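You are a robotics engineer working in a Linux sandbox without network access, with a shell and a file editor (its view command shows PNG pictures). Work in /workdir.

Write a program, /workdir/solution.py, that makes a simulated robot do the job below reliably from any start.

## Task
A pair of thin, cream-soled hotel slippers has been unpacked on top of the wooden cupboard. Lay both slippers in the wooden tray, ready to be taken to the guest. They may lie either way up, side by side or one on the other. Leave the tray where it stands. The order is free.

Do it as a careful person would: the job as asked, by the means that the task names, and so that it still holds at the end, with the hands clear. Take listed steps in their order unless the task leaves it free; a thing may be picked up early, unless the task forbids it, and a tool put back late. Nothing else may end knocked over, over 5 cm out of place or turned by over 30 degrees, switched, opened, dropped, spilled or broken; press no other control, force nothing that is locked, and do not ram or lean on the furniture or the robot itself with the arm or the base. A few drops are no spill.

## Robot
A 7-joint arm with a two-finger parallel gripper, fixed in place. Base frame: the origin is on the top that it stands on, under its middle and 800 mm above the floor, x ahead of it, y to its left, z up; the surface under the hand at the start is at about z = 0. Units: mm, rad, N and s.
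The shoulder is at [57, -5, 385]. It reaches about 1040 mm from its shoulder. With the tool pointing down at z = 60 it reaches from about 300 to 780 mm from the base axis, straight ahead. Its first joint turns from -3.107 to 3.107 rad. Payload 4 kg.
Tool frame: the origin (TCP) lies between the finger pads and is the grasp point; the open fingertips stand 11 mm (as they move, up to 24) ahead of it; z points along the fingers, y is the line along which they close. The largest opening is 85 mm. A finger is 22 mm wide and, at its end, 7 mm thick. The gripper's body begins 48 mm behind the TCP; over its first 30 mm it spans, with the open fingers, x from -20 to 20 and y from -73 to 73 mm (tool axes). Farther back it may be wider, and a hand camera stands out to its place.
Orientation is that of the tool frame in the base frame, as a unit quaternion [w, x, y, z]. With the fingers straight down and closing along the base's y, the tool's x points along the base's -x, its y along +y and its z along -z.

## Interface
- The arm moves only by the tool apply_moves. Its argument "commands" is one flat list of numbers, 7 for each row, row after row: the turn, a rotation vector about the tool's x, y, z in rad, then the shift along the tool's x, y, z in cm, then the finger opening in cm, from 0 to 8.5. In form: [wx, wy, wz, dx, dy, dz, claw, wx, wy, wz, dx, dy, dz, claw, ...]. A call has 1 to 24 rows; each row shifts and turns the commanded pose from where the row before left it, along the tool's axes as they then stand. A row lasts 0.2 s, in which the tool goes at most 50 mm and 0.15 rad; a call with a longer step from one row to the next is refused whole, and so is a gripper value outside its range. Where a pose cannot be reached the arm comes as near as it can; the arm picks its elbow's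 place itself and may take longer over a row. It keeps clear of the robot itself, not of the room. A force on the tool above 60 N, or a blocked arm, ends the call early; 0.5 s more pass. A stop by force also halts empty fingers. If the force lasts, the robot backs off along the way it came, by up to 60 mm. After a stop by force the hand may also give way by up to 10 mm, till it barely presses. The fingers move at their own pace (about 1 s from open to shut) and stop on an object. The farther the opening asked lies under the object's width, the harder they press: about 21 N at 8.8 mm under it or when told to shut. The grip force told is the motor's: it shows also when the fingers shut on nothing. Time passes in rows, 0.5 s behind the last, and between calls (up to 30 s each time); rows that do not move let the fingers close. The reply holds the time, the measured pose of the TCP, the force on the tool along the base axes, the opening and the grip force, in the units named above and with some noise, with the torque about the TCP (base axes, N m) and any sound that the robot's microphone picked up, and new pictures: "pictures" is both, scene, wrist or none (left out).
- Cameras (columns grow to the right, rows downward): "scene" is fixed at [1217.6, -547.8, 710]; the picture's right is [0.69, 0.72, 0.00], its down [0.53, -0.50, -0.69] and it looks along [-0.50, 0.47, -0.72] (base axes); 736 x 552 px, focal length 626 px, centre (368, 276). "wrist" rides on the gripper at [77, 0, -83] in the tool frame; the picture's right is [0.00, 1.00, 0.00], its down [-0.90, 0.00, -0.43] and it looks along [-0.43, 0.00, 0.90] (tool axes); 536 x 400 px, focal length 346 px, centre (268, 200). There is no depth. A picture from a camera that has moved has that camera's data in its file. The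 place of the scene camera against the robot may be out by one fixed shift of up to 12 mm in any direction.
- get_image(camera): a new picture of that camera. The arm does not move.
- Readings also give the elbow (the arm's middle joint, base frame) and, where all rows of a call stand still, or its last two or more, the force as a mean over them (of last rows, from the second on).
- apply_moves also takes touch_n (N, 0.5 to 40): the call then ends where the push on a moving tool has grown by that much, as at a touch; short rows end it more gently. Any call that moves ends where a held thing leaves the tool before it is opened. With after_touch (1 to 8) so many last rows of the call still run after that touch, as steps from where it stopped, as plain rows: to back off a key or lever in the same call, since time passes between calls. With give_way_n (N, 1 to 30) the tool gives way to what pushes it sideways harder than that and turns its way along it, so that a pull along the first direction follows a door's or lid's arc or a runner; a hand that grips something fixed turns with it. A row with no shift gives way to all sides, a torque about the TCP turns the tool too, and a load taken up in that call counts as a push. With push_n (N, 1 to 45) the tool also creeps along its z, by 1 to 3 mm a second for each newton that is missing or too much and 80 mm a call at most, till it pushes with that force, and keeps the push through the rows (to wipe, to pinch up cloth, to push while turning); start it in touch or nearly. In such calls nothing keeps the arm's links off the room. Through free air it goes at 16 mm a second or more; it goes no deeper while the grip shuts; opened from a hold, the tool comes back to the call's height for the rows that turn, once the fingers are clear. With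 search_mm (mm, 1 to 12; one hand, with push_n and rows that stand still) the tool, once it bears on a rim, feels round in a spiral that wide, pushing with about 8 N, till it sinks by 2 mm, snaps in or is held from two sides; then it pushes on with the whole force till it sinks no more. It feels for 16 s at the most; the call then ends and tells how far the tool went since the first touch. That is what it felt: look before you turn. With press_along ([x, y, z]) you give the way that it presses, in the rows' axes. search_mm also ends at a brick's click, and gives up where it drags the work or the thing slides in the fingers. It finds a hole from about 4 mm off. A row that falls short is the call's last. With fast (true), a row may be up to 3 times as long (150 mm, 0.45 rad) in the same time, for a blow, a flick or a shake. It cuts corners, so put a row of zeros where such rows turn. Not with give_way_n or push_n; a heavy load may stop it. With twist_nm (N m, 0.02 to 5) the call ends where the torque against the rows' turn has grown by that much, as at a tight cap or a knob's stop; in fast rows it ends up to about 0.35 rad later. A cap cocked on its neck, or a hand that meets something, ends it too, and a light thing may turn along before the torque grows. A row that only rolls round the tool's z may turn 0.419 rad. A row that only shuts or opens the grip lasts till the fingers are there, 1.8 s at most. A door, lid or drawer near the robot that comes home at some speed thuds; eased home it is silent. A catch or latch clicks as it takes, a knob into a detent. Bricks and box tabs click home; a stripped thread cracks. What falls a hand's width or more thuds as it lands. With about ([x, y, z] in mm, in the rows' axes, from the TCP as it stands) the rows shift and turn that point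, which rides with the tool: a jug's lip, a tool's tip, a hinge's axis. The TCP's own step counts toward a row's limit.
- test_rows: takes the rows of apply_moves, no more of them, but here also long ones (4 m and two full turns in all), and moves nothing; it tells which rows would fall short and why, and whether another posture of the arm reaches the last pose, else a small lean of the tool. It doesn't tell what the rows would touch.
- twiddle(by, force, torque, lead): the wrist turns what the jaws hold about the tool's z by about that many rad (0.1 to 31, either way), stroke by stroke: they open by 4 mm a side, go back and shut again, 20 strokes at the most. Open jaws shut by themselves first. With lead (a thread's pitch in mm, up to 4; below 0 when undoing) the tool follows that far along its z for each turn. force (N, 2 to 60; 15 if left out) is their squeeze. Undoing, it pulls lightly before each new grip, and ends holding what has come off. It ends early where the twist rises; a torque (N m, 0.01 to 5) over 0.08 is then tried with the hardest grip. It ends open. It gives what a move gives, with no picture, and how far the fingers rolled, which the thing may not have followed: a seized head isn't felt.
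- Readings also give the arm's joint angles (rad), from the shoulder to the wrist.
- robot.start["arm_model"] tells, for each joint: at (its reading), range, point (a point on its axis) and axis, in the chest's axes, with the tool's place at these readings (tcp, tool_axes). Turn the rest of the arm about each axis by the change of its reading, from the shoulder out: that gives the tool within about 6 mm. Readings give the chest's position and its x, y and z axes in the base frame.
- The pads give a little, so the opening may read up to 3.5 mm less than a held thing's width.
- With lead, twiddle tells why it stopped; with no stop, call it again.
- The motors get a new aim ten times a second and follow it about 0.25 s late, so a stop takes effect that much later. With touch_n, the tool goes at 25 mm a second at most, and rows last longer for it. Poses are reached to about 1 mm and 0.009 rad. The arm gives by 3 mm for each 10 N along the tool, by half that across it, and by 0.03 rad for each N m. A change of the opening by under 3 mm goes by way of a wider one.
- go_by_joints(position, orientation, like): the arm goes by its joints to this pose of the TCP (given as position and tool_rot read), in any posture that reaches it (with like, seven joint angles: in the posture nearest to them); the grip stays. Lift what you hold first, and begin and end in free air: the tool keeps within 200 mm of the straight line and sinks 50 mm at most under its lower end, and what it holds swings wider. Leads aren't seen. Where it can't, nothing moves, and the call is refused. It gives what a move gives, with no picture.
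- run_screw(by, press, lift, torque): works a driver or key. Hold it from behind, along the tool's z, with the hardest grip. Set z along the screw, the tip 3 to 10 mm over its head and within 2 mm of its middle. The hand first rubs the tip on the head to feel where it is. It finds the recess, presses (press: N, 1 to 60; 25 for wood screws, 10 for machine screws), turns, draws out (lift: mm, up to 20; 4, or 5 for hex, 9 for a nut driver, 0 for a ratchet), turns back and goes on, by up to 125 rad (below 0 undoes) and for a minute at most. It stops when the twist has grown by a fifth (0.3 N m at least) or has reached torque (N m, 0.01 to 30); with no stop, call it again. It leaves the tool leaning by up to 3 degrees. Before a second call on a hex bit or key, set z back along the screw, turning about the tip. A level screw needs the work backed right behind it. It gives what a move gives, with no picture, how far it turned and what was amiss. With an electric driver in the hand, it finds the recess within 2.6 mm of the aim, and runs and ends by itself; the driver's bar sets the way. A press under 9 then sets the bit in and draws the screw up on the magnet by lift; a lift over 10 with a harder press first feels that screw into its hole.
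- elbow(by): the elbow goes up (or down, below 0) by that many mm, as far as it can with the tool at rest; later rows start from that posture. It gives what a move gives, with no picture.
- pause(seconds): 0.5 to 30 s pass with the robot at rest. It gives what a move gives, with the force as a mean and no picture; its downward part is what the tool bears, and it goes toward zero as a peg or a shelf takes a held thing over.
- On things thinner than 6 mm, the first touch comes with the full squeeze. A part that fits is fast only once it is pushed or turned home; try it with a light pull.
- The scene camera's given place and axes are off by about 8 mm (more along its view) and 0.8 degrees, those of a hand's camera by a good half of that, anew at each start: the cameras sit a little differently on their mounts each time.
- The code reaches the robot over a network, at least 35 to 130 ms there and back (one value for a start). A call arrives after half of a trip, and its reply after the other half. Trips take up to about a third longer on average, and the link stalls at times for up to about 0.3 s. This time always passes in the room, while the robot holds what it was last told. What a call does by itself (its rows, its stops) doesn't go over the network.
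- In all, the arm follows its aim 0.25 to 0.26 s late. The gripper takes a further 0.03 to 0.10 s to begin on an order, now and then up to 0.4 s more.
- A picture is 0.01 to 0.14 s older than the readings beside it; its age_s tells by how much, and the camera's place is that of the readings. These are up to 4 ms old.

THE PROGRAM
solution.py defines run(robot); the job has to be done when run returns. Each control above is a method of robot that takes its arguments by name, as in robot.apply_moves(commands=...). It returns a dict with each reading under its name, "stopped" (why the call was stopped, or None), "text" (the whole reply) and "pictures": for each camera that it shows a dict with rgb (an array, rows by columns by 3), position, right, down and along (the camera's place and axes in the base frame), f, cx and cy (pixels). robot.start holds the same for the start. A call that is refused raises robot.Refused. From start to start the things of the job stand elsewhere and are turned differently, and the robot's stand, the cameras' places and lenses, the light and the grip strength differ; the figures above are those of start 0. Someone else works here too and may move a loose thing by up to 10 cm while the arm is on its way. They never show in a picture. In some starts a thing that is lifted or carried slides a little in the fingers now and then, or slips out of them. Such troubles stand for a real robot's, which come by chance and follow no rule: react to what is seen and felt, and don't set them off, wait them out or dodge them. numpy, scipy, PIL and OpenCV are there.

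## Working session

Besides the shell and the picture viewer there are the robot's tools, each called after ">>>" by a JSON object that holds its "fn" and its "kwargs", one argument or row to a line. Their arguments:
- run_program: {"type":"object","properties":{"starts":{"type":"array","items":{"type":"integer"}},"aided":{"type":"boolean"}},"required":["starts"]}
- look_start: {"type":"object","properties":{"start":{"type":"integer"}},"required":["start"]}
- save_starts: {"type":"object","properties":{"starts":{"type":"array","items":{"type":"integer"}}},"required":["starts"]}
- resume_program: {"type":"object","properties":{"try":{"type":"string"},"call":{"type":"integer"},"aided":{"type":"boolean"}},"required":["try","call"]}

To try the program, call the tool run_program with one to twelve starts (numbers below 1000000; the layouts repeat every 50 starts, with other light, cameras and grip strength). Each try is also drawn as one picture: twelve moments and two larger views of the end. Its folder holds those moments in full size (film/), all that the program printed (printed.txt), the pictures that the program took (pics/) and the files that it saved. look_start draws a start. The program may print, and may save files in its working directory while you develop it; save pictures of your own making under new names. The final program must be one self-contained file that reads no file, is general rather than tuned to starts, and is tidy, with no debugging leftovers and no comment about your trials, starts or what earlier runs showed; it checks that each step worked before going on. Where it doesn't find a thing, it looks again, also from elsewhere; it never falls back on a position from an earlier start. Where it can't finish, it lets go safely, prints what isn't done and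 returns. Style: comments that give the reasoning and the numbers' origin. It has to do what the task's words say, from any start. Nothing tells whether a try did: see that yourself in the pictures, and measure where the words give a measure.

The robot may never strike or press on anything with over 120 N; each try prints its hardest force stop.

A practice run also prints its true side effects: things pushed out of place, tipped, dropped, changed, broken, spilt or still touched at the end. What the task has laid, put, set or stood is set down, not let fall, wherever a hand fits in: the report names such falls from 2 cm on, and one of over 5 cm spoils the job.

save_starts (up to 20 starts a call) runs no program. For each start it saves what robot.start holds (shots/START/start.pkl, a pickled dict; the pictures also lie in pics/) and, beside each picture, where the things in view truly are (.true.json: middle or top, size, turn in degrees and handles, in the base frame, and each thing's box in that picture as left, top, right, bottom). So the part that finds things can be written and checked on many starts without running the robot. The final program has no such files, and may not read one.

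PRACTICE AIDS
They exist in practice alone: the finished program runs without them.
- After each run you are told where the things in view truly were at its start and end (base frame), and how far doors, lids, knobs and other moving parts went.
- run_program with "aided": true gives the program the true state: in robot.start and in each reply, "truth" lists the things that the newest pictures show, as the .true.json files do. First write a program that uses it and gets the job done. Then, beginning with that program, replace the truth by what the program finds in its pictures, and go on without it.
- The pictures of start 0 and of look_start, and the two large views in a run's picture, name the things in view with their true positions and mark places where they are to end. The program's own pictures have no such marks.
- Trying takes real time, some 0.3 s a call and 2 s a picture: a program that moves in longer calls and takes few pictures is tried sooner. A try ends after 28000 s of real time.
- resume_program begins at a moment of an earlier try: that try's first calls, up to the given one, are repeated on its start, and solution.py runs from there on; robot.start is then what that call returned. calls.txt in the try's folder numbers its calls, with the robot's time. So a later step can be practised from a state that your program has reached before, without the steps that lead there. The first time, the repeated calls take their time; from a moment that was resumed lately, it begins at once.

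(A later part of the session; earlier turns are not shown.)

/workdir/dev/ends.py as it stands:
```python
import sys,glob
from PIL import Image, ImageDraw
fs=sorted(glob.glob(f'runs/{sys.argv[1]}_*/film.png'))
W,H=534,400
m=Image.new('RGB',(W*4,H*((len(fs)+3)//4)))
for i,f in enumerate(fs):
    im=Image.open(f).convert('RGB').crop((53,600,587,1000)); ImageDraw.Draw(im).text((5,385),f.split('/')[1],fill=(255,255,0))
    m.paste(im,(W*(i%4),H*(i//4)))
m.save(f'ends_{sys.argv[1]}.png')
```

>>> {"fn": "run_program", "kwargs": {
  "starts": [459,509,382,383,384,385,387,388,389,391,392,393]
}}

```text
start 459: the program ran to its end; ended at 186 s after 92 calls; force stops 0; side effects: none; picture: runs/078_start459/film.png
truly, at the start (base frame, mm): grey-edged slipper middle [362.0, -28.0, 6.0]; tea tray top [643.0, 39.0, 9.0], turned -93.0 degrees; grey-edged slipper middle [355.0, 119.0, 6.0]; wooden tray middle [643.0, 39.0, 31.0], turned -93.0 degrees
truly, at the end (base frame, mm): grey-edged slipper middle [647.0, -10.0, 23.0]; tea tray top [644.0, 39.0, 9.0], turned -93.0 degrees; grey-edged slipper middle [625.0, 88.0, 15.0]; wooden tray middle [644.0, 39.0, 31.0], turned -93.0 degrees
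Trying again: the hand met something over the heel.
Both slippers lie in the tray.

start 509: the program ran to its end; ended at 151 s after 74 calls; force stops 0; side effects: none; picture: runs/078_start509/film.png
truly, at the start (base frame, mm): grey-edged slipper middle [362.0, -28.0, 6.0]; tea tray top [643.0, 39.0, 9.0], turned -93.0 degrees; grey-edged slipper middle [355.0, 119.0, 6.0]; wooden tray middle [643.0, 39.0, 31.0], turned -93.0 degrees
truly, at the end (base frame, mm): grey-edged slipper middle [640.0, 42.0, 15.0]; tea tray top [643.0, 39.0, 9.0], turned -93.0 degrees; grey-edged slipper middle [680.0, 86.0, 24.0]; wooden tray middle [643.0, 39.0, 31.0], turned -93.0 degrees
truly, parts that move: top amenity cupboard drawer slides from 0 (shut) to 308 (open) mm: 0 at the start, 0 to 0 on the way, 0 at the end; left amenity cupboard door turns from 0 (shut) to 108 (open) degrees: 0 at the start, 0 to 0 on the way, 0 at the end; middle amenity cupboard drawer slides from 0 (shut) to 308 (open) mm: 0 at the start, 0 to 0 on the way, 0 at the end
Both slippers lie in the tray.

start 382: the program ran to its end; ended at 230 s after 125 calls; force stops 0; side effects: none; picture: runs/078_start382/film.png
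truly, at the start (base frame, mm): grey-edged slipper middle [347.0, -35.0, 6.0]; tea tray top [654.0, 42.0, 13.0], turned -37.0 degrees; grey-edged slipper middle [343.0, 119.0, 6.0]; wooden tray middle [654.0, 42.0, 34.0], turned -37.0 degrees; top amenity cupboard drawer middle [550.0, 3.0, -170.0], slid to 0.0 (shut 0.0, open 308.0)
truly, at the end (base frame, mm): grey-edged slipper middle [654.0, 50.0, 15.0]; tea tray top [656.0, 46.0, 9.0], turned -39.0 degrees; grey-edged slipper middle [644.0, 18.0, 23.0]; wooden tray middle [656.0, 46.0, 31.0], turned -39.0 degrees
truly, parts that move: top amenity cupboard drawer slides from 0 (shut) to 308 (open) mm: 0 at the start, 0 to 0 on the way, 0 at the end; left amenity cupboard door turns from 0 (shut) to 108 (open) degrees: 0 at the start, 0 to 0 on the way, 0 at the end; middle amenity cupboard drawer slides from 0 (shut) to 308 (open) mm: 0 at the start, 0 to 0 on the way, 0 at the end
Both slippers lie in the tray.

start 383: the program ran to its end; ended at 150 s after 73 calls; force stops 0; side effects: none; picture: runs/078_start383/film.png
truly, at the start (base frame, mm): grey-edged slipper middle [362.0, -28.0, 6.0]; tea tray top [800.0, 30.0, 9.0], turned -154.0 degrees; grey-edged slipper middle [358.0, 119.0, 6.0]
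truly, at the end (base frame, mm): grey-edged slipper middle [808.0, 33.0, 15.0]; tea tray top [800.0, 30.0, 9.0], turned -154.0 degrees; grey-edged slipper middle [753.0, 26.0, 23.0]
truly, parts that move: top amenity cupboard drawer slides from 0 (shut) to 308 (open) mm: 0 at the start, 0 to 0 on the way, 0 at the end; left amenity cupboard door turns from 0 (shut) to 108 (open) degrees: 0 at the start, 0 to 0 on the way, 0 at the end; middle amenity cupboard drawer slides from 0 (shut) to 308 (open) mm: 0 at the start, 0 to 0 on the way, 0 at the end
Both slippers lie in the tray.

start 384: the program ran to its end; ended at 190 s after 95 calls; force stops 0; side effects: none; picture: runs/078_start384/film.png
truly, at the start (base frame, mm): grey-edged slipper middle [362.0, -78.0, 6.0]; tea tray top [970.0, -6.0, 9.0], turned -74.0 degrees; grey-edged slipper middle [358.0, 69.0, 6.0]
truly, at the end (base frame, mm): grey-edged slipper middle [943.0, -39.0, 23.0]; tea tray top [970.0, -6.0, 9.0], turned -74.0 degrees; grey-edged slipper middle [967.0, 0.0, 15.0]
truly, parts that move: top amenity cupboard drawer slides from 0 (shut) to 308 (open) mm: 0 at the start, 0 to 0 on the way, 0 at the end; middle amenity cupboard drawer slides from 0 (shut) to 308 (open) mm: 0 at the start, 0 to 0 on the way, 0 at the end; left amenity cupboard door turns from 0 (shut) to 108 (open) degrees: 0 at the start, 0 to 0 on the way, 0 at the end
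Both slippers lie in the tray.

start 385: the program ran to its end; ended at 150 s after 74 calls; force stops 0; side effects: none; picture: runs/078_start385/film.png
truly, at the start (base frame, mm): grey-edged slipper middle [312.0, -28.0, 6.0]; tea tray top [727.0, 44.0, 9.0], turned 162.0 degrees; grey-edged slipper middle [308.0, 119.0, 6.0]; wooden tray middle [727.0, 44.0, 31.0], turned 162.0 degrees
truly, at the end (base frame, mm): grey-edged slipper middle [734.0, 67.0, 22.0]; tea tray top [727.0, 44.0, 9.0], turned 162.0 degrees; grey-edged slipper middle [675.0, 36.0, 15.0]; wooden tray middle [727.0, 44.0, 31.0], turned 162.0 degrees
truly, parts that move: top amenity cupboard drawer slides from 0 (shut) to 308 (open) mm: 0 at the start, 0 to 0 on the way, 0 at the end; left amenity cupboard door turns from 0 (shut) to 108 (open) degrees: 0 at the start, 0 to 0 on the way, 0 at the end
Both slippers lie in the tray.

start 387: the program ran to its end; ended at 162 s after 73 calls; force stops 0; side effects: none; picture: runs/078_start387/film.png
truly, at the start (base frame, mm): grey-edged slipper middle [312.0, -28.0, 6.0]; tea tray top [655.0, 76.0, 9.0], turned -92.0 degrees; grey-edged slipper middle [308.0, 119.0, 6.0]; wooden tray middle [655.0, 76.0, 31.0], turned -92.0 degrees
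truly, at the end (base frame, mm): grey-edged slipper middle [677.0, 71.0, 22.0]; tea tray top [655.0, 76.0, 9.0], turned -92.0 degrees; grey-edged slipper middle [636.0, 125.0, 15.0]; wooden tray middle [655.0, 76.0, 31.0], turned -92.0 degrees
truly, parts that move: left amenity cupboard door turns from 0 (shut) to 108 (open) degrees: 0 at the start, 0 to 0 on the way, 0 at the end
Both slippers lie in the tray.

start 388: the program ran to its end; ended at 195 s after 96 calls; force stops 0; side effects: none; picture: runs/078_start388/film.png
truly, at the start (base frame, mm): grey-edged slipper middle [312.0, -28.0, 6.0]; tea tray top [886.0, 38.0, 9.0], turned 51.0 degrees; grey-edged slipper middle [308.0, 119.0, 6.0]
truly, at the end (base frame, mm): grey-edged slipper middle [890.0, 36.0, 23.0]; tea tray top [886.0, 38.0, 9.0], turned 51.0 degrees; grey-edged slipper middle [863.0, 59.0, 15.0]
truly, parts that move: top amenity cupboard drawer slides from 0 (shut) to 308 (open) mm: 0 at the start, 0 to 0 on the way, 0 at the end; middle amenity cupboard drawer slides from 0 (shut) to 308 (open) mm: 0 at the start, 0 to 0 on the way, 0 at the end; right amenity cupboard door turns from 0 (shut) to 108 (open) degrees: 0 at the start, 0 to 0 on the way, 0 at the end
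Both slippers lie in the tray.

start 389: the program ran to its end; ended at 205 s after 94 calls; force stops 0; side effects: none; picture: runs/078_start389/film.png
truly, at the start (base frame, mm): grey-edged slipper middle [362.0, -28.0, 6.0]; tea tray top [932.0, 70.0, 9.0], turned -30.0 degrees; grey-edged slipper middle [358.0, 119.0, 6.0]
truly, at the end (base frame, mm): grey-edged slipper middle [931.0, 80.0, 23.0]; tea tray top [932.0, 70.0, 9.0], turned -30.0 degrees; grey-edged slipper middle [916.0, 46.0, 15.0]
truly, parts that move: top amenity cupboard drawer slides from 0 (shut) to 308 (open) mm: 0 at the start, 0 to 0 on the way, 0 at the end; middle amenity cupboard drawer slides from 0 (shut) to 308 (open) mm: 0 at the start, 0 to 0 on the way, 0 at the end
Both slippers lie in the tray.

start 391: the program ran to its end; ended at 206 s after 98 calls; force stops 0; side effects: none; picture: runs/078_start391/film.png
truly, at the start (base frame, mm): grey-edged slipper middle [362.0, -28.0, 6.0]; tea tray top [997.0, 35.0, 9.0], turned -49.0 degrees; grey-edged slipper middle [358.0, 119.0, 6.0]
truly, at the end (base frame, mm): grey-edged slipper middle [1004.0, 52.0, 21.0]; tea tray top [997.0, 35.0, 9.0], turned -49.0 degrees; grey-edged slipper middle [970.0, 13.0, 15.0]
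truly, parts that move: top amenity cupboard drawer slides from 0 (shut) to 308 (open) mm: 0 at the start, 0 to 0 on the way, 0 at the end; middle amenity cupboard drawer slides from 0 (shut) to 308 (open) mm: 0 at the start, 0 to 0 on the way, 0 at the end
Both slippers lie in the tray.

start 392: the program ran to its end; ended at 153 s after 73 calls; force stops 0; side effects: none; picture: runs/078_start392/film.png
truly, at the start (base frame, mm): grey-edged slipper middle [362.0, -28.0, 6.0]; tea tray top [730.0, 142.0, 9.0], turned 2.0 degrees; grey-edged slipper middle [358.0, 119.0, 6.0]; wooden tray middle [730.0, 142.0, 31.0], turned 2.0 degrees
truly, at the end (base frame, mm): grey-edged slipper middle [730.0, 130.0, 15.0]; tea tray top [730.0, 142.0, 9.0], turned 1.0 degrees; grey-edged slipper middle [728.0, 177.0, 21.0]
truly, parts that move: top amenity cupboard drawer slides from 0 (shut) to 308 (open) mm: 0 at the start, 0 to 0 on the way, 0 at the end; left amenity cupboard door turns from 0 (shut) to 108 (open) degrees: 0 at the start, 0 to 0 on the way, 0 at the end; middle amenity cupboard drawer slides from 0 (shut) to 308 (open) mm: 0 at the start, 0 to 0 on the way, 0 at the end
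Both slippers lie in the tray.

start 393: the program ran to its end; ended at 146 s after 73 calls; force stops 0; side effects: none; picture: runs/078_start393/film.png
truly, at the start (base frame, mm): grey-edged slipper middle [312.0, -78.0, 6.0]; tea tray top [766.0, 30.0, 9.0], turned -4.0 degrees; grey-edged slipper middle [308.0, 69.0, 6.0]; wooden tray middle [766.0, 30.0, 31.0], turned -4.0 degrees
truly, at the end (base frame, mm): grey-edged slipper middle [768.0, 6.0, 21.0]; tea tray top [766.0, 30.0, 9.0], turned -4.0 degrees; grey-edged slipper middle [717.0, 50.0, 15.0]
truly, parts that move: top amenity cupboard drawer slides from 0 (shut) to 308 (open) mm: 0 at the start, 0 to 0 on the way, 0 at the end; left amenity cupboard door turns from 0 (shut) to 108 (open) degrees: 0 at the start, 0 to 0 on the way, 0 at the end
Both slippers lie in the tray.
```

```bash
cd /workdir && md5sum solution.py dev/solution_v078.py && ls runs | tail -14 && python3 dev/ends.py 078 && sed -n 8,22p runs/078_start459/calls.txt
```

```text
61dff8cc2764e0ec5d7e10f48ec9213a  solution.py
61dff8cc2764e0ec5d7e10f48ec9213a  dev/solution_v078.py
077_start417
077_start426
078_start382
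078_start383
078_start384
078_start385
078_start387
078_start388
078_start389
078_start391
078_start392
078_start393
078_start459
078_start509
8 14.0 s apply_moves
9 14.1 s get_image
10 21.0 s test_rows
11 24.1 s apply_moves
12 24.2 s get_image
13 25.0 s get_image
14 26.0 s apply_moves
15 28.9 s apply_moves
16 30.2 s apply_moves
17 30.3 s get_image
18 33.1 s apply_moves
19 34.2 s apply_moves
20 34.3 s get_image
21 36.8 s apply_moves
22 37.8 s apply_moves
```

View /workdir/ends_078.png

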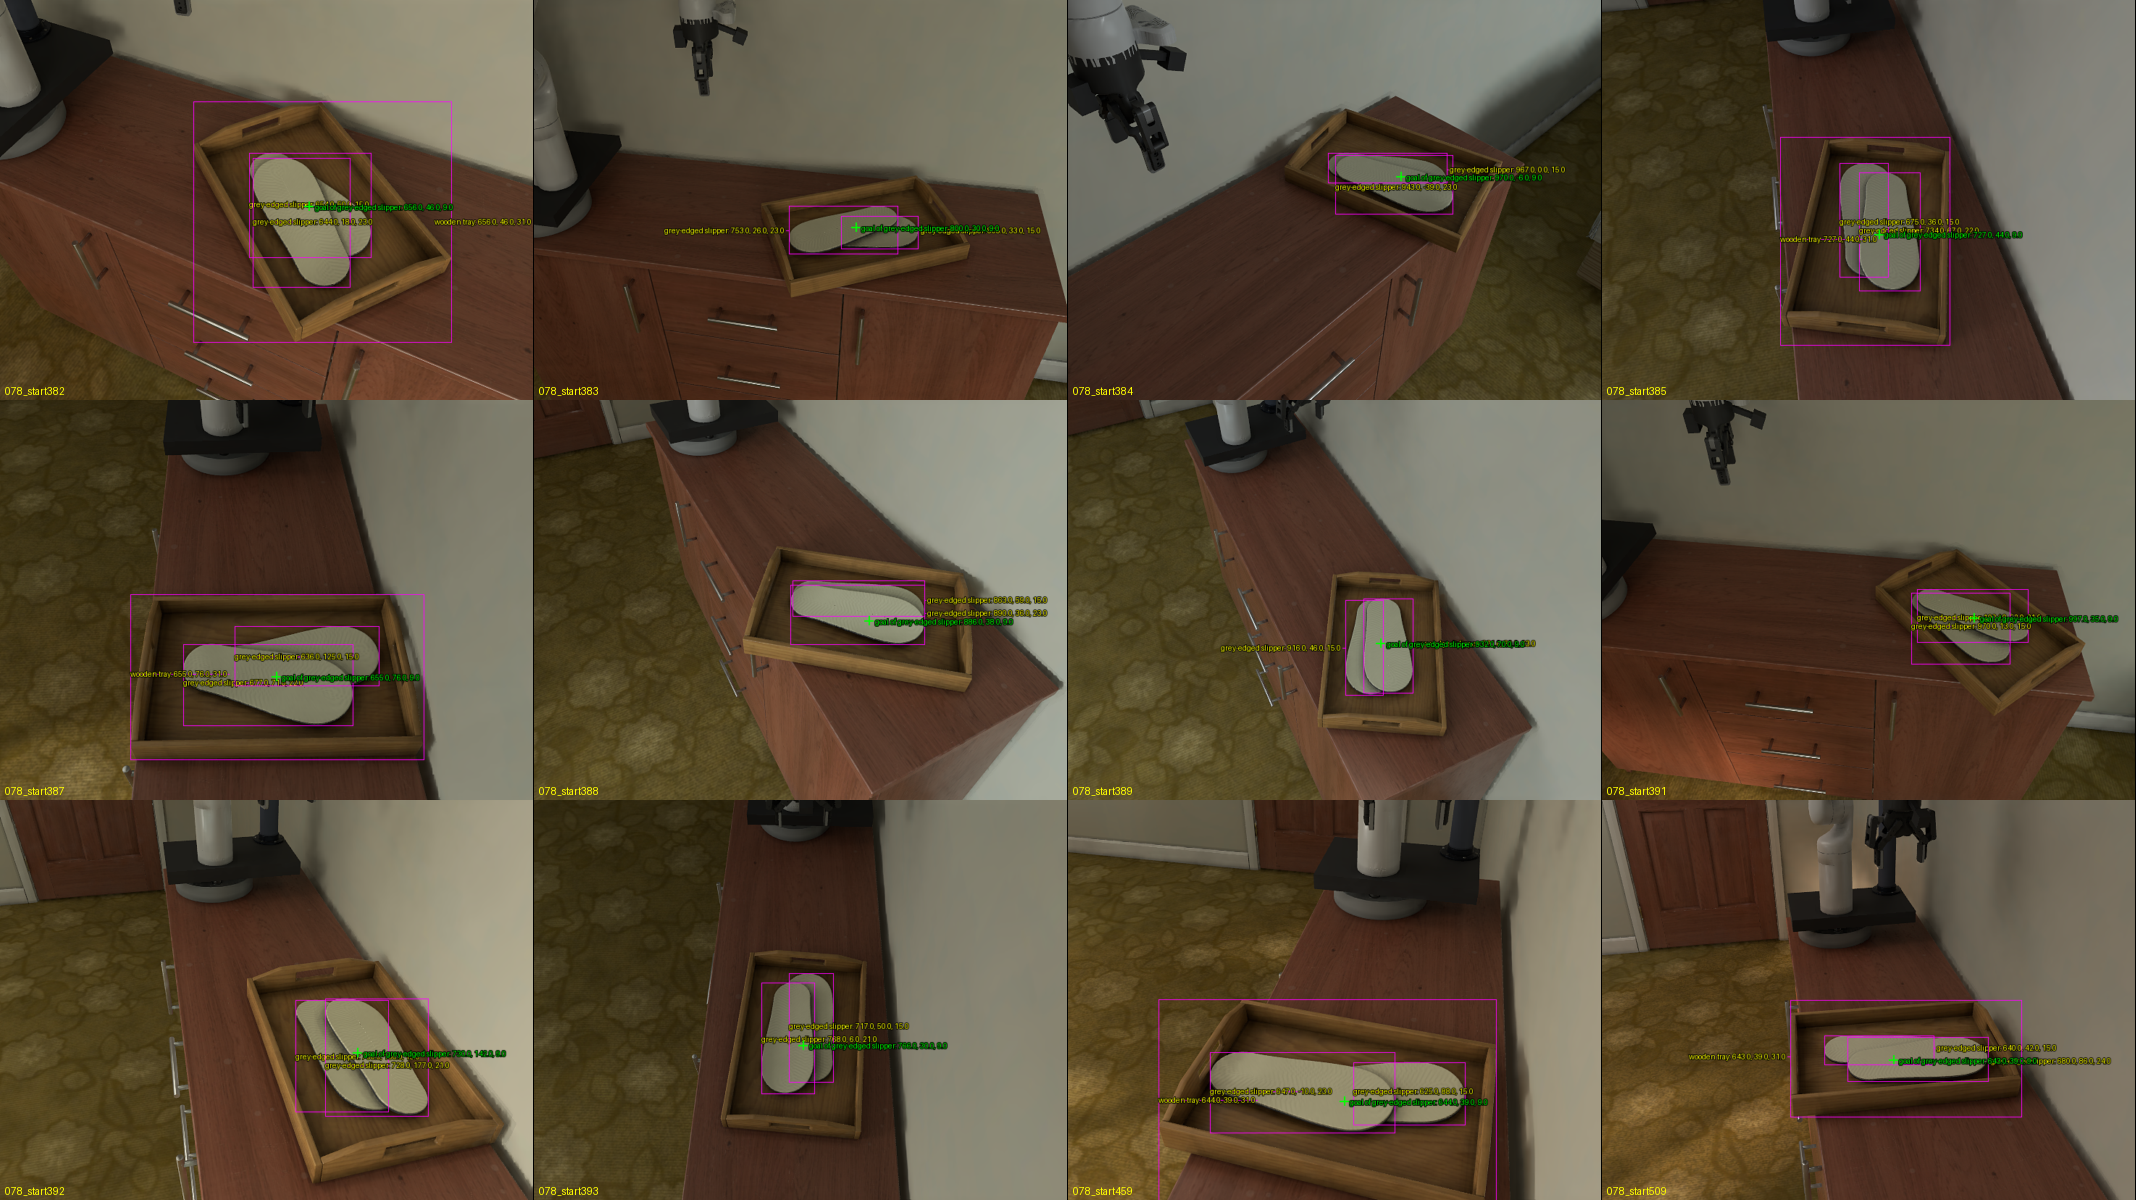

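View /workdir/runs/078_start459/film.png

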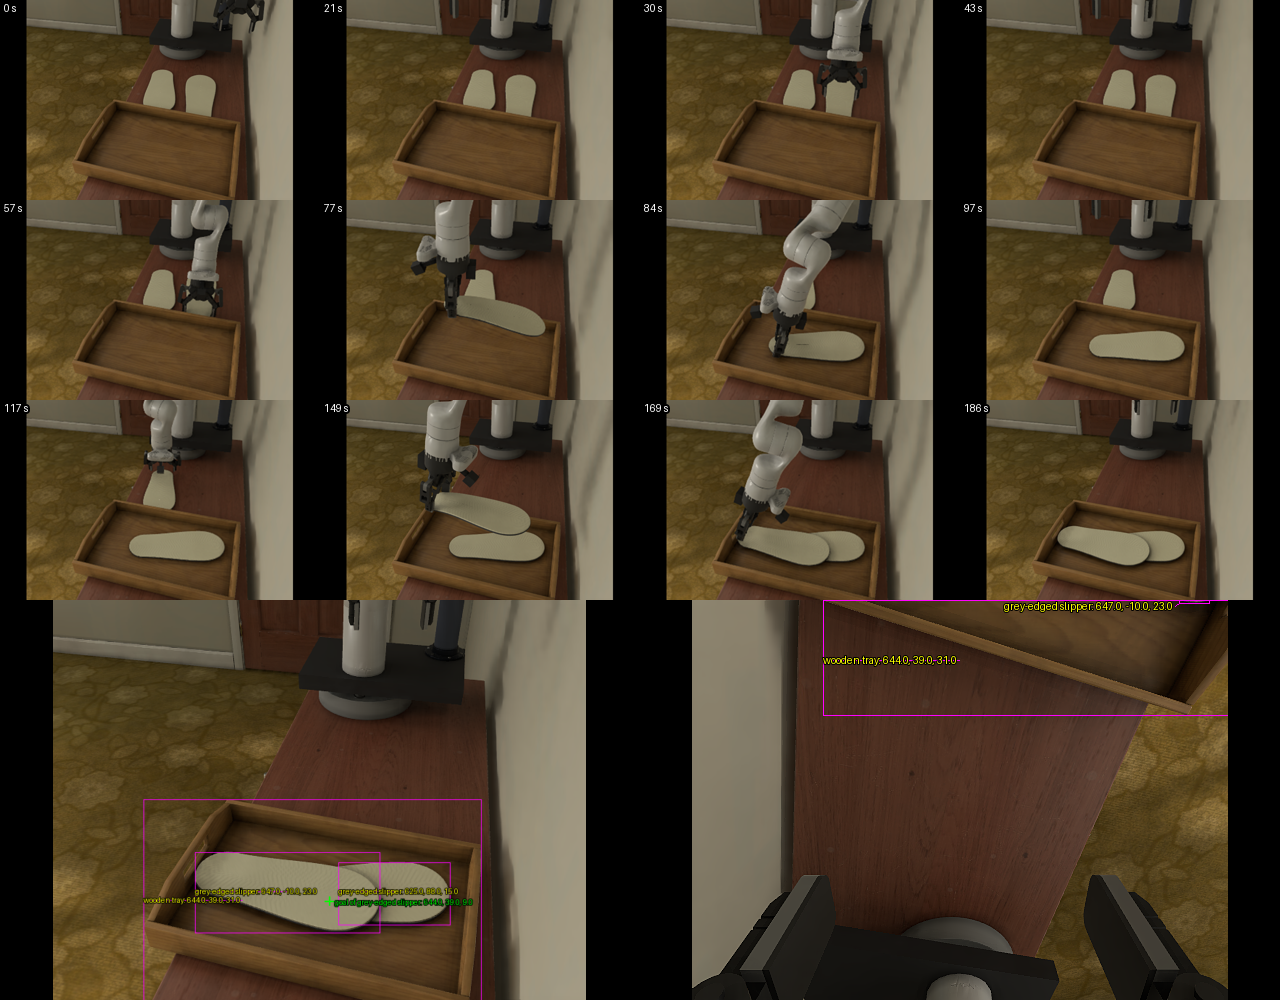

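>>> {"fn": "run_program", "kwargs": {
  "starts": [348,349,394,395,398,399,408,436,447,416,429,440]
}}

```text
start 348: the program ran to its end; ended at 188 s after 93 calls; force stops 0; side effects: none; picture: runs/079_start348/film.png
truly, at the start (base frame, mm): grey-edged slipper middle [362.0, -28.0, 6.0]; tea tray top [747.0, 19.0, 9.0], turned 18.0 degrees; grey-edged slipper middle [358.0, 119.0, 6.0]; wooden tray middle [747.0, 19.0, 31.0], turned 18.0 degrees
truly, at the end (base frame, mm): grey-edged slipper middle [741.0, 33.0, 15.0]; tea tray top [747.0, 19.0, 9.0], turned 18.0 degrees; grey-edged slipper middle [752.0, 3.0, 23.0]
truly, parts that move: top amenity cupboard drawer slides from 0 (shut) to 308 (open) mm: 0 at the start, 0 to 0 on the way, 0 at the end; left amenity cupboard door turns from 0 (shut) to 108 (open) degrees: 0 at the start, 0 to 0 on the way, 0 at the end; middle amenity cupboard drawer slides from 0 (shut) to 308 (open) mm: 0 at the start, 0 to 0 on the way, 0 at the end
Both slippers lie in the tray.

start 349: the program ran to its end; ended at 166 s after 74 calls; force stops 0; side effects: none; picture: runs/079_start349/film.png
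truly, at the start (base frame, mm): grey-edged slipper middle [312.0, -28.0, 6.0]; tea tray top [787.0, 58.0, 9.0], turned -143.0 degrees; grey-edged slipper middle [308.0, 119.0, 6.0]; wooden tray middle [787.0, 58.0, 31.0], turned -143.0 degrees
truly, at the end (base frame, mm): grey-edged slipper middle [773.0, 79.0, 23.0]; tea tray top [787.0, 58.0, 9.0], turned -143.0 degrees; grey-edged slipper middle [797.0, 45.0, 15.0]
truly, parts that move: top amenity cupboard drawer slides from 0 (shut) to 308 (open) mm: 0 at the start, 0 to 0 on the way, 0 at the end; middle amenity cupboard drawer slides from 0 (shut) to 308 (open) mm: 0 at the start, 0 to 0 on the way, 0 at the end; left amenity cupboard door turns from 0 (shut) to 108 (open) degrees: 0 at the start, 0 to 0 on the way, 0 at the end
Both slippers lie in the tray.

start 394: the program ran to its end; ended at 193 s after 103 calls; force stops 0; side effects: none; picture: runs/079_start394/film.png
truly, at the start (base frame, mm): grey-edged slipper middle [343.0, -102.0, 6.0]; tea tray top [629.0, 37.0, 12.0], turned 157.0 degrees; grey-edged slipper middle [295.0, 62.0, 6.0]; wooden tray middle [630.0, 37.0, 34.0], turned 157.0 degrees
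truly, at the end (base frame, mm): grey-edged slipper middle [627.0, 40.0, 15.0]; tea tray top [629.0, 37.0, 9.0], turned 157.0 degrees; grey-edged slipper middle [615.0, 7.0, 23.0]; wooden tray middle [629.0, 37.0, 31.0], turned 157.0 degrees
truly, parts that move: top amenity cupboard drawer slides from 0 (shut) to 308 (open) mm: 0 at the start, 0 to 0 on the way, 0 at the end; left amenity cupboard door turns from 0 (shut) to 108 (open) degrees: 0 at the start, 0 to 0 on the way, 0 at the end
Both slippers lie in the tray.

start 395: the program ran to its end; ended at 145 s after 73 calls; force stops 0; side effects: none; picture: runs/079_start395/film.png
truly, at the start (base frame, mm): grey-edged slipper middle [312.0, -28.0, 6.0]; tea tray top [661.0, 126.0, 9.0], turned -170.0 degrees; grey-edged slipper middle [294.0, 119.0, 6.0]; wooden tray middle [661.0, 126.0, 31.0], turned -170.0 degrees
truly, at the end (base frame, mm): grey-edged slipper middle [663.0, 100.0, 15.0]; tea tray top [661.0, 126.0, 9.0], turned -170.0 degrees; grey-edged slipper middle [654.0, 152.0, 20.0]; wooden tray middle [661.0, 126.0, 31.0], turned -170.0 degrees
truly, parts that move: top amenity cupboard drawer slides from 0 (shut) to 308 (open) mm: 0 at the start, 0 to 0 on the way, 0 at the end; left amenity cupboard door turns from 0 (shut) to 108 (open) degrees: 0 at the start, 0 to 0 on the way, 0 at the end; middle amenity cupboard drawer slides from 0 (shut) to 308 (open) mm: 0 at the start, 0 to 0 on the way, 0 at the end
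Both slippers lie in the tray.

start 398: the program ran to its end; ended at 189 s after 94 calls; force stops 0; side effects: none; picture: runs/079_start398/film.png
truly, at the start (base frame, mm): grey-edged slipper middle [362.0, -28.0, 6.0]; tea tray top [747.0, 19.0, 9.0], turned 18.0 degrees; grey-edged slipper middle [358.0, 119.0, 6.0]
truly, at the end (base frame, mm): grey-edged slipper middle [741.0, 35.0, 15.0]; tea tray top [747.0, 19.0, 9.0], turned 18.0 degrees; grey-edged slipper middle [755.0, -1.0, 23.0]
truly, parts that move: top amenity cupboard drawer slides from 0 (shut) to 308 (open) mm: 0 at the start, 0 to 0 on the way, 0 at the end; left amenity cupboard door turns from 0 (shut) to 108 (open) degrees: 0 at the start, 0 to 0 on the way, 0 at the end; middle amenity cupboard drawer slides from 0 (shut) to 308 (open) mm: 0 at the start, 0 to 0 on the way, 0 at the end
Both slippers lie in the tray.

start 399: the program ran to its end; ended at 162 s after 74 calls; force stops 0; side effects: none; picture: runs/079_start399/film.png
truly, at the start (base frame, mm): grey-edged slipper middle [312.0, -28.0, 6.0]; tea tray top [787.0, 58.0, 9.0], turned -143.0 degrees; grey-edged slipper middle [308.0, 119.0, 6.0]; wooden tray middle [787.0, 58.0, 31.0], turned -143.0 degrees
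truly, at the end (base frame, mm): grey-edged slipper middle [773.0, 80.0, 23.0]; tea tray top [787.0, 58.0, 9.0], turned -143.0 degrees; grey-edged slipper middle [799.0, 50.0, 15.0]
truly, parts that move: top amenity cupboard drawer slides from 0 (shut) to 308 (open) mm: 0 at the start, 0 to 0 on the way, 0 at the end; middle amenity cupboard drawer slides from 0 (shut) to 308 (open) mm: 0 at the start, 0 to 0 on the way, 0 at the end; left amenity cupboard door turns from 0 (shut) to 108 (open) degrees: 0 at the start, 0 to 0 on the way, 0 at the end
Both slippers lie in the tray.

start 408: the program ran to its end; ended at 347 s after 184 calls; force stops 0; side effects: none; picture: runs/079_start408/film.png
truly, at the start (base frame, mm): grey-edged slipper middle [307.0, -44.0, 6.0]; tea tray top [515.0, 58.0, 14.0], turned -97.0 degrees; grey-edged slipper middle [284.0, 114.0, 6.0]; wooden tray middle [516.0, 58.0, 36.0], turned -97.0 degrees; top amenity cupboard drawer middle [500.0, 4.0, -170.0], slid to 0.0 (shut 0.0, open 308.0)
truly, at the end (base frame, mm): grey-edged slipper middle [540.0, 63.0, 20.0]; tea tray top [507.0, 69.0, 9.0], turned -98.0 degrees; grey-edged slipper middle [491.0, 119.0, 15.0]; wooden tray middle [507.0, 69.0, 31.0], turned -98.0 degrees
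truly, parts that move: top amenity cupboard drawer slides from 0 (shut) to 308 (open) mm: 0 at the start, 0 to 0 on the way, 0 at the end; middle amenity cupboard drawer slides from 0 (shut) to 308 (open) mm: 0 at the start, 0 to 0 on the way, 0 at the end; left amenity cupboard door turns from 0 (shut) to 108 (open) degrees: 0 at the start, 0 to 0 on the way, 0 at the end
Both slippers lie in the tray.

start 436: the program ran to its end; ended at 432 s after 238 calls; force stops 0; side effects: none; picture: runs/079_start436/film.png
truly, at the start (base frame, mm): grey-edged slipper middle [339.0, -91.0, 6.0]; tea tray top [564.0, -45.0, 14.0], turned 177.0 degrees; grey-edged slipper middle [352.0, 65.0, 6.0]; wooden tray middle [564.0, -45.0, 36.0], turned 177.0 degrees
truly, at the end (base frame, mm): grey-edged slipper middle [504.0, -77.0, 15.0]; tea tray top [555.0, -51.0, 9.0], turned 180.0 degrees; grey-edged slipper middle [553.0, -19.0, 19.0]; wooden tray middle [555.0, -51.0, 31.0], turned 180.0 degrees
truly, parts that move: top amenity cupboard drawer slides from 0 (shut) to 308 (open) mm: 0 at the start, 0 to 0 on the way, 0 at the end; left amenity cupboard door turns from 0 (shut) to 108 (open) degrees: 0 at the start, 0 to 0 on the way, 0 at the end; middle amenity cupboard drawer slides from 0 (shut) to 308 (open) mm: 0 at the start, 0 to 0 on the way, 0 at the end
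Both slippers lie in the tray.

start 447: the program ran to its end; ended at 366 s after 206 calls; force stops 0; side effects: none; picture: runs/079_start447/film.png
truly, at the start (base frame, mm): grey-edged slipper middle [269.0, -33.0, 6.0]; tea tray top [553.0, 53.0, 12.0], turned 136.0 degrees; grey-edged slipper middle [181.0, 108.0, 6.0]; wooden tray middle [553.0, 53.0, 34.0], turned 136.0 degrees
truly, at the end (base frame, mm): grey-edged slipper middle [550.0, 57.0, 15.0]; tea tray top [553.0, 52.0, 9.0], turned 136.0 degrees; grey-edged slipper middle [529.0, 36.0, 23.0]; wooden tray middle [553.0, 52.0, 31.0], turned 136.0 degrees
truly, parts that move: left amenity cupboard door turns from 0 (shut) to 108 (open) degrees: 0 at the start, 0 to 0 on the way, 0 at the end
Trying again: the slipper has swung down between the fingers.
Both slippers lie in the tray.

start 416: the program ran to its end; ended at 327 s after 184 calls; force stops 0; side effects: none; picture: runs/079_start416/film.png
truly, at the start (base frame, mm): grey-edged slipper middle [391.0, -82.0, 6.0]; tea tray top [608.0, 47.0, 14.0], turned -139.0 degrees; grey-edged slipper middle [264.0, 70.0, 6.0]; wooden tray middle [608.0, 47.0, 36.0], turned -139.0 degrees; top amenity cupboard drawer middle [550.0, 4.0, -170.0], slid to 0.0 (shut 0.0, open 308.0)
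truly, at the end (base frame, mm): grey-edged slipper middle [620.0, 12.0, 21.0]; tea tray top [602.0, 36.0, 9.0], turned -141.0 degrees; grey-edged slipper middle [590.0, 64.0, 15.0]; wooden tray middle [602.0, 36.0, 31.0], turned -141.0 degrees
truly, parts that move: top amenity cupboard drawer slides from 0 (shut) to 308 (open) mm: 0 at the start, 0 to 0 on the way, 0 at the end; middle amenity cupboard drawer slides from 0 (shut) to 308 (open) mm: 0 at the start, 0 to 0 on the way, 0 at the end; left amenity cupboard door turns from 0 (shut) to 108 (open) degrees: 0 at the start, 0 to 0 on the way, 0 at the end
Both slippers lie in the tray.

start 429: the program ran to its end; ended at 272 s after 143 calls; force stops 0; side effects: none; picture: runs/079_start429/film.png
truly, at the start (base frame, mm): grey-edged slipper middle [340.0, -5.0, 6.0]; tea tray top [642.0, -7.0, 13.0], turned 168.0 degrees; grey-edged slipper middle [280.0, 113.0, 6.0]; wooden tray middle [643.0, -7.0, 35.0], turned 168.0 degrees
truly, at the end (base frame, mm): grey-edged slipper middle [690.0, 2.0, 23.0]; tea tray top [637.0, -7.0, 9.0], turned 169.0 degrees; grey-edged slipper middle [589.0, 5.0, 15.0]; wooden tray middle [637.0, -7.0, 31.0], turned 169.0 degrees
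truly, parts that move: top amenity cupboard drawer slides from 0 (shut) to 308 (open) mm: 0 at the start, 0 to 0 on the way, 0 at the end; middle amenity cupboard drawer slides from 0 (shut) to 308 (open) mm: 0 at the start, 0 to 0 on the way, 0 at the end
Both slippers lie in the tray.

start 440: the program ran to its end; ended at 270 s after 147 calls; force stops 0; side effects: none; picture: runs/079_start440/film.png
truly, at the start (base frame, mm): grey-edged slipper middle [334.0, 31.0, 6.0]; tea tray top [614.0, 125.0, 13.0], turned 7.0 degrees; grey-edged slipper middle [160.0, 103.0, 8.0]; wooden tray middle [615.0, 125.0, 35.0], turned 7.0 degrees; top amenity cupboard drawer middle [550.0, 3.0, -170.0], slid to 0.0 (shut 0.0, open 308.0)
truly, at the end (base frame, mm): grey-edged slipper middle [641.0, 115.0, 23.0]; tea tray top [614.0, 127.0, 9.0], turned 7.0 degrees; grey-edged slipper middle [567.0, 138.0, 15.0]; wooden tray middle [614.0, 127.0, 31.0], turned 7.0 degrees
truly, parts that move: top amenity cupboard drawer slides from 0 (shut) to 308 (open) mm: 0 at the start, 0 to 0 on the way, 0 at the end; left amenity cupboard door turns from 0 (shut) to 108 (open) degrees: 0 at the start, 0 to 0 on the way, 0 at the end; middle amenity cupboard drawer slides from 0 (shut) to 308 (open) mm: 0 at the start, 0 to 0 on the way, 0 at the end
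Both slippers lie in the tray.
```

>>> {"fn": "run_program", "kwargs": {
  "starts": [446,415,414,406,407,410,421,427,430,431,402,420]
}}

```text
start 446: the program ran to its end; ended at 288 s after 151 calls; force stops 0; side effects: none; picture: runs/080_start446/film.png
truly, at the start (base frame, mm): grey-edged slipper middle [369.0, -30.0, 6.0]; tea tray top [629.0, 43.0, 13.0], turned 124.0 degrees; grey-edged slipper middle [302.0, 126.0, 6.0]; wooden tray middle [629.0, 43.0, 35.0], turned 124.0 degrees
truly, at the end (base frame, mm): grey-edged slipper middle [634.0, 45.0, 15.0]; tea tray top [628.0, 41.0, 9.0], turned 124.0 degrees; grey-edged slipper middle [608.0, 31.0, 23.0]; wooden tray middle [628.0, 41.0, 31.0], turned 124.0 degrees
truly, parts that move: top amenity cupboard drawer slides from 0 (shut) to 308 (open) mm: 0 at the start, 0 to 0 on the way, 0 at the end; left amenity cupboard door turns from 0 (shut) to 108 (open) degrees: 0 at the start, 0 to 0 on the way, 0 at the end
Both slippers lie in the tray.

start 415: the program ran to its end; ended at 223 s after 121 calls; force stops 0; side effects: none; picture: runs/080_start415/film.png
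truly, at the start (base frame, mm): grey-edged slipper middle [310.0, -30.0, 6.0]; tea tray top [630.0, -18.0, 13.0], turned 161.0 degrees; grey-edged slipper middle [290.0, 122.0, 6.0]; wooden tray middle [631.0, -18.0, 35.0], turned 161.0 degrees
truly, at the end (base frame, mm): grey-edged slipper middle [669.0, -5.0, 23.0]; tea tray top [630.0, -15.0, 9.0], turned 161.0 degrees; grey-edged slipper middle [578.0, -4.0, 15.0]; wooden tray middle [630.0, -15.0, 31.0], turned 161.0 degrees
truly, parts that move: top amenity cupboard drawer slides from 0 (shut) to 308 (open) mm: 0 at the start, 0 to 0 on the way, 0 at the end; middle amenity cupboard drawer slides from 0 (shut) to 308 (open) mm: 0 at the start, 0 to 0 on the way, 0 at the end
Both slippers lie in the tray.

start 414: the program ran to its end; ended at 249 s after 133 calls; force stops 0; side effects: none; picture: runs/080_start414/film.png
truly, at the start (base frame, mm): grey-edged slipper middle [271.0, -79.0, 6.0]; tea tray top [566.0, 135.0, 12.0], turned 174.0 degrees; grey-edged slipper middle [221.0, 116.0, 6.0]; wooden tray middle [567.0, 135.0, 34.0], turned 174.0 degrees
truly, at the end (base frame, mm): grey-edged slipper middle [547.0, 133.0, 15.0]; tea tray top [564.0, 136.0, 9.0], turned 173.0 degrees; grey-edged slipper middle [563.0, 168.0, 23.0]; wooden tray middle [564.0, 136.0, 31.0], turned 173.0 degrees
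truly, parts that move: top amenity cupboard drawer slides from 0 (shut) to 308 (open) mm: 0 at the start, 0 to 0 on the way, 0 at the end
Trying again: the tray has been moved.
Both slippers lie in the tray.

start 406: the program ran to its end; ended at 234 s after 128 calls; force stops 0; side effects: none; picture: runs/080_start406/film.png
truly, at the start (base frame, mm): grey-edged slipper middle [326.0, -36.0, 6.0]; tea tray top [600.0, 39.0, 13.0], turned 104.0 degrees; grey-edged slipper middle [329.0, 125.0, 6.0]; wooden tray middle [600.0, 39.0, 35.0], turned 104.0 degrees
truly, at the end (base frame, mm): grey-edged slipper middle [608.0, 10.0, 15.0]; tea tray top [594.0, 35.0, 9.0], turned 106.0 degrees; grey-edged slipper middle [564.0, 65.0, 23.0]; wooden tray middle [594.0, 35.0, 31.0], turned 106.0 degrees
truly, parts that move: top amenity cupboard drawer slides from 0 (shut) to 308 (open) mm: 0 at the start, 0 to 0 on the way, 0 at the end; left amenity cupboard door turns from 0 (shut) to 108 (open) degrees: 0 at the start, 0 to 0 on the way, 0 at the end
Both slippers lie in the tray.

start 407: the program ran to its end; ended at 144 s after 73 calls; force stops 0; side effects: none; picture: runs/080_start407/film.png
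truly, at the start (base frame, mm): grey-edged slipper middle [310.0, -27.0, 6.0]; tea tray top [630.0, 87.0, 9.0], turned -162.0 degrees; grey-edged slipper middle [221.0, 93.0, 6.0]; wooden tray middle [630.0, 87.0, 31.0], turned -162.0 degrees
truly, at the end (base frame, mm): grey-edged slipper middle [688.0, 105.0, 23.0]; tea tray top [641.0, 91.0, 9.0], turned -162.0 degrees; grey-edged slipper middle [589.0, 94.0, 15.0]; wooden tray middle [641.0, 91.0, 31.0], turned -162.0 degrees
truly, parts that move: left amenity cupboard door turns from 0 (shut) to 108 (open) degrees: 0 at the start, 0 to 0 on the way, 0 at the end
Both slippers lie in the tray.

start 410: the program ran to its end; ended at 146 s after 73 calls; force stops 0; side effects: none; picture: runs/080_start410/film.png
truly, at the start (base frame, mm): grey-edged slipper middle [316.0, -40.0, 16.0]; tea tray top [651.0, -11.0, 12.0], turned -179.0 degrees; grey-edged slipper middle [268.0, 123.0, 6.0]; wooden tray middle [651.0, -11.0, 34.0], turned -179.0 degrees
truly, at the end (base frame, mm): grey-edged slipper middle [701.0, 7.0, 23.0]; tea tray top [663.0, -8.0, 9.0], turned -179.0 degrees; grey-edged slipper middle [622.0, 20.0, 15.0]; wooden tray middle [663.0, -8.0, 31.0], turned -179.0 degrees
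truly, parts that move: top amenity cupboard drawer slides from 0 (shut) to 308 (open) mm: 0 at the start, 0 to 0 on the way, 0 at the end; left amenity cupboard door turns from 0 (shut) to 108 (open) degrees: 0 at the start, 0 to 0 on the way, 0 at the end; middle amenity cupboard drawer slides from 0 (shut) to 308 (open) mm: 0 at the start, 0 to 0 on the way, 0 at the end
Both slippers lie in the tray.

start 421: the program ran to its end; ended at 199 s after 106 calls; force stops 0; side effects: none; picture: runs/080_start421/film.png
truly, at the start (base frame, mm): grey-edged slipper middle [328.0, -85.0, 6.0]; tea tray top [654.0, 98.0, 13.0], turned 0.0 degrees; grey-edged slipper middle [335.0, 111.0, 6.0]; wooden tray middle [654.0, 98.0, 35.0], turned 0.0 degrees
truly, at the end (base frame, mm): grey-edged slipper middle [657.0, 87.0, 16.0]; tea tray top [650.0, 97.0, 9.0], turned 2.0 degrees; grey-edged slipper middle [661.0, 131.0, 22.0]; wooden tray middle [650.0, 97.0, 31.0], turned 2.0 degrees
truly, parts that move: top amenity cupboard drawer slides from 0 (shut) to 308 (open) mm: 0 at the start, 0 to 0 on the way, 0 at the end; left amenity cupboard door turns from 0 (shut) to 108 (open) degrees: 0 at the start, 0 to 0 on the way, 0 at the end; middle amenity cupboard drawer slides from 0 (shut) to 308 (open) mm: 0 at the start, 0 to 0 on the way, 0 at the end
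Both slippers lie in the tray.

start 427: the program ran to its end; ended at 226 s after 125 calls; force stops 0; side effects: none; picture: runs/080_start427/film.png
truly, at the start (base frame, mm): grey-edged slipper middle [342.0, -29.0, 6.0]; tea tray top [679.0, 75.0, 13.0], turned 169.0 degrees; grey-edged slipper middle [333.0, 120.0, 6.0]; wooden tray middle [679.0, 75.0, 35.0], turned 169.0 degrees
truly, at the end (base frame, mm): grey-edged slipper middle [727.0, 74.0, 23.0]; tea tray top [688.0, 76.0, 9.0], turned 170.0 degrees; grey-edged slipper middle [637.0, 67.0, 15.0]; wooden tray middle [688.0, 76.0, 31.0], turned 170.0 degrees
truly, parts that move: top amenity cupboard drawer slides from 0 (shut) to 308 (open) mm: 0 at the start, 0 to 0 on the way, 0 at the end; left amenity cupboard door turns from 0 (shut) to 108 (open) degrees: 0 at the start, 0 to 0 on the way, 0 at the end
Both slippers lie in the tray.

start 430: the program ran to its end; ended at 191 s after 100 calls; force stops 0; side effects: none; picture: runs/080_start430/film.png
truly, at the start (base frame, mm): grey-edged slipper middle [312.0, -28.0, 6.0]; tea tray top [631.0, 46.0, 12.0], turned -60.0 degrees; grey-edged slipper middle [291.0, 117.0, 6.0]
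truly, at the end (base frame, mm): grey-edged slipper middle [640.0, 53.0, 15.0]; tea tray top [630.0, 47.0, 9.0], turned -60.0 degrees; grey-edged slipper middle [613.0, 37.0, 23.0]; wooden tray middle [630.0, 47.0, 31.0], turned -60.0 degrees
truly, parts that move: top amenity cupboard drawer slides from 0 (shut) to 308 (open) mm: 0 at the start, 0 to 0 on the way, 0 at the end; left amenity cupboard door turns from 0 (shut) to 108 (open) degrees: 0 at the start, 0 to 0 on the way, 0 at the end; middle amenity cupboard drawer slides from 0 (shut) to 308 (open) mm: 0 at the start, 0 to 0 on the way, 0 at the end
Both slippers lie in the tray.

start 431: the program ran to its end; ended at 188 s after 100 calls; force stops 0; side effects: none; picture: runs/080_start431/film.png
truly, at the start (base frame, mm): grey-edged slipper middle [362.0, -28.0, 6.0]; tea tray top [705.0, 86.0, 12.0], turned -167.0 degrees; grey-edged slipper middle [345.0, 116.0, 6.0]; wooden tray middle [705.0, 87.0, 34.0], turned -167.0 degrees
truly, at the end (base frame, mm): grey-edged slipper middle [705.0, 63.0, 16.0]; tea tray top [705.0, 85.0, 9.0], turned -166.0 degrees; grey-edged slipper middle [694.0, 115.0, 21.0]; wooden tray middle [705.0, 85.0, 31.0], turned -166.0 degrees
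truly, parts that move: top amenity cupboard drawer slides from 0 (shut) to 308 (open) mm: 0 at the start, 0 to 0 on the way, 0 at the end; left amenity cupboard door turns from 0 (shut) to 108 (open) degrees: 0 at the start, 0 to 0 on the way, 0 at the end; middle amenity cupboard drawer slides from 0 (shut) to 308 (open) mm: 0 at the start, 0 to 0 on the way, 0 at the end
Both slippers lie in the tray.

start 402: the program ran to its end; ended at 144 s after 72 calls; force stops 0; side effects: none; picture: runs/080_start402/film.png
truly, at the start (base frame, mm): grey-edged slipper middle [312.0, -28.0, 6.0]; tea tray top [686.0, 28.0, 9.0], turned -4.0 degrees; grey-edged slipper middle [308.0, 119.0, 6.0]; wooden tray middle [686.0, 28.0, 31.0], turned -4.0 degrees
truly, at the end (base frame, mm): grey-edged slipper middle [735.0, 22.0, 23.0]; tea tray top [686.0, 28.0, 9.0], turned -4.0 degrees; grey-edged slipper middle [642.0, 25.0, 15.0]; wooden tray middle [686.0, 28.0, 31.0], turned -4.0 degrees
truly, parts that move: top amenity cupboard drawer slides from 0 (shut) to 308 (open) mm: 0 at the start, 0 to 0 on the way, 0 at the end; middle amenity cupboard drawer slides from 0 (shut) to 308 (open) mm: 0 at the start, 0 to 0 on the way, 0 at the end; left amenity cupboard door turns from 0 (shut) to 108 (open) degrees: 0 at the start, 0 to 0 on the way, 0 at the end
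Both slippers lie in the tray.

start 420: the program ran to its end; ended at 203 s after 95 calls; force stops 0; side effects: none; picture: runs/080_start420/film.png
truly, at the start (base frame, mm): grey-edged slipper middle [362.0, -78.0, 6.0]; tea tray top [953.0, 6.0, 9.0], turned -6.0 degrees; grey-edged slipper middle [358.0, 69.0, 6.0]
truly, at the end (base frame, mm): grey-edged slipper middle [952.0, -20.0, 22.0]; tea tray top [953.0, 6.0, 9.0], turned -6.0 degrees; grey-edged slipper middle [957.0, 24.0, 15.0]
truly, parts that move: top amenity cupboard drawer slides from 0 (shut) to 308 (open) mm: 0 at the start, 0 to 0 on the way, 0 at the end; left amenity cupboard door turns from 0 (shut) to 108 (open) degrees: 0 at the start, 0 to 0 on the way, 0 at the end
Both slippers lie in the tray.
```

```bash
cd /workdir && md5sum solution.py dev/solution_v078.py runs/080_start420/solution.py && python3 dev/ends.py 079 && python3 dev/ends.py 080 && cat runs/07[89]_*/printed.txt runs/080_*/printed.txt | sort | uniq -c
```

```text
61dff8cc2764e0ec5d7e10f48ec9213a  solution.py
61dff8cc2764e0ec5d7e10f48ec9213a  dev/solution_v078.py
61dff8cc2764e0ec5d7e10f48ec9213a  runs/080_start420/solution.py
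     36 Both slippers lie in the tray.
      1 Trying again: the hand met something over the heel.
      1 Trying again: the slipper has swung down between the fingers.
      1 Trying again: the tray has been moved.
```

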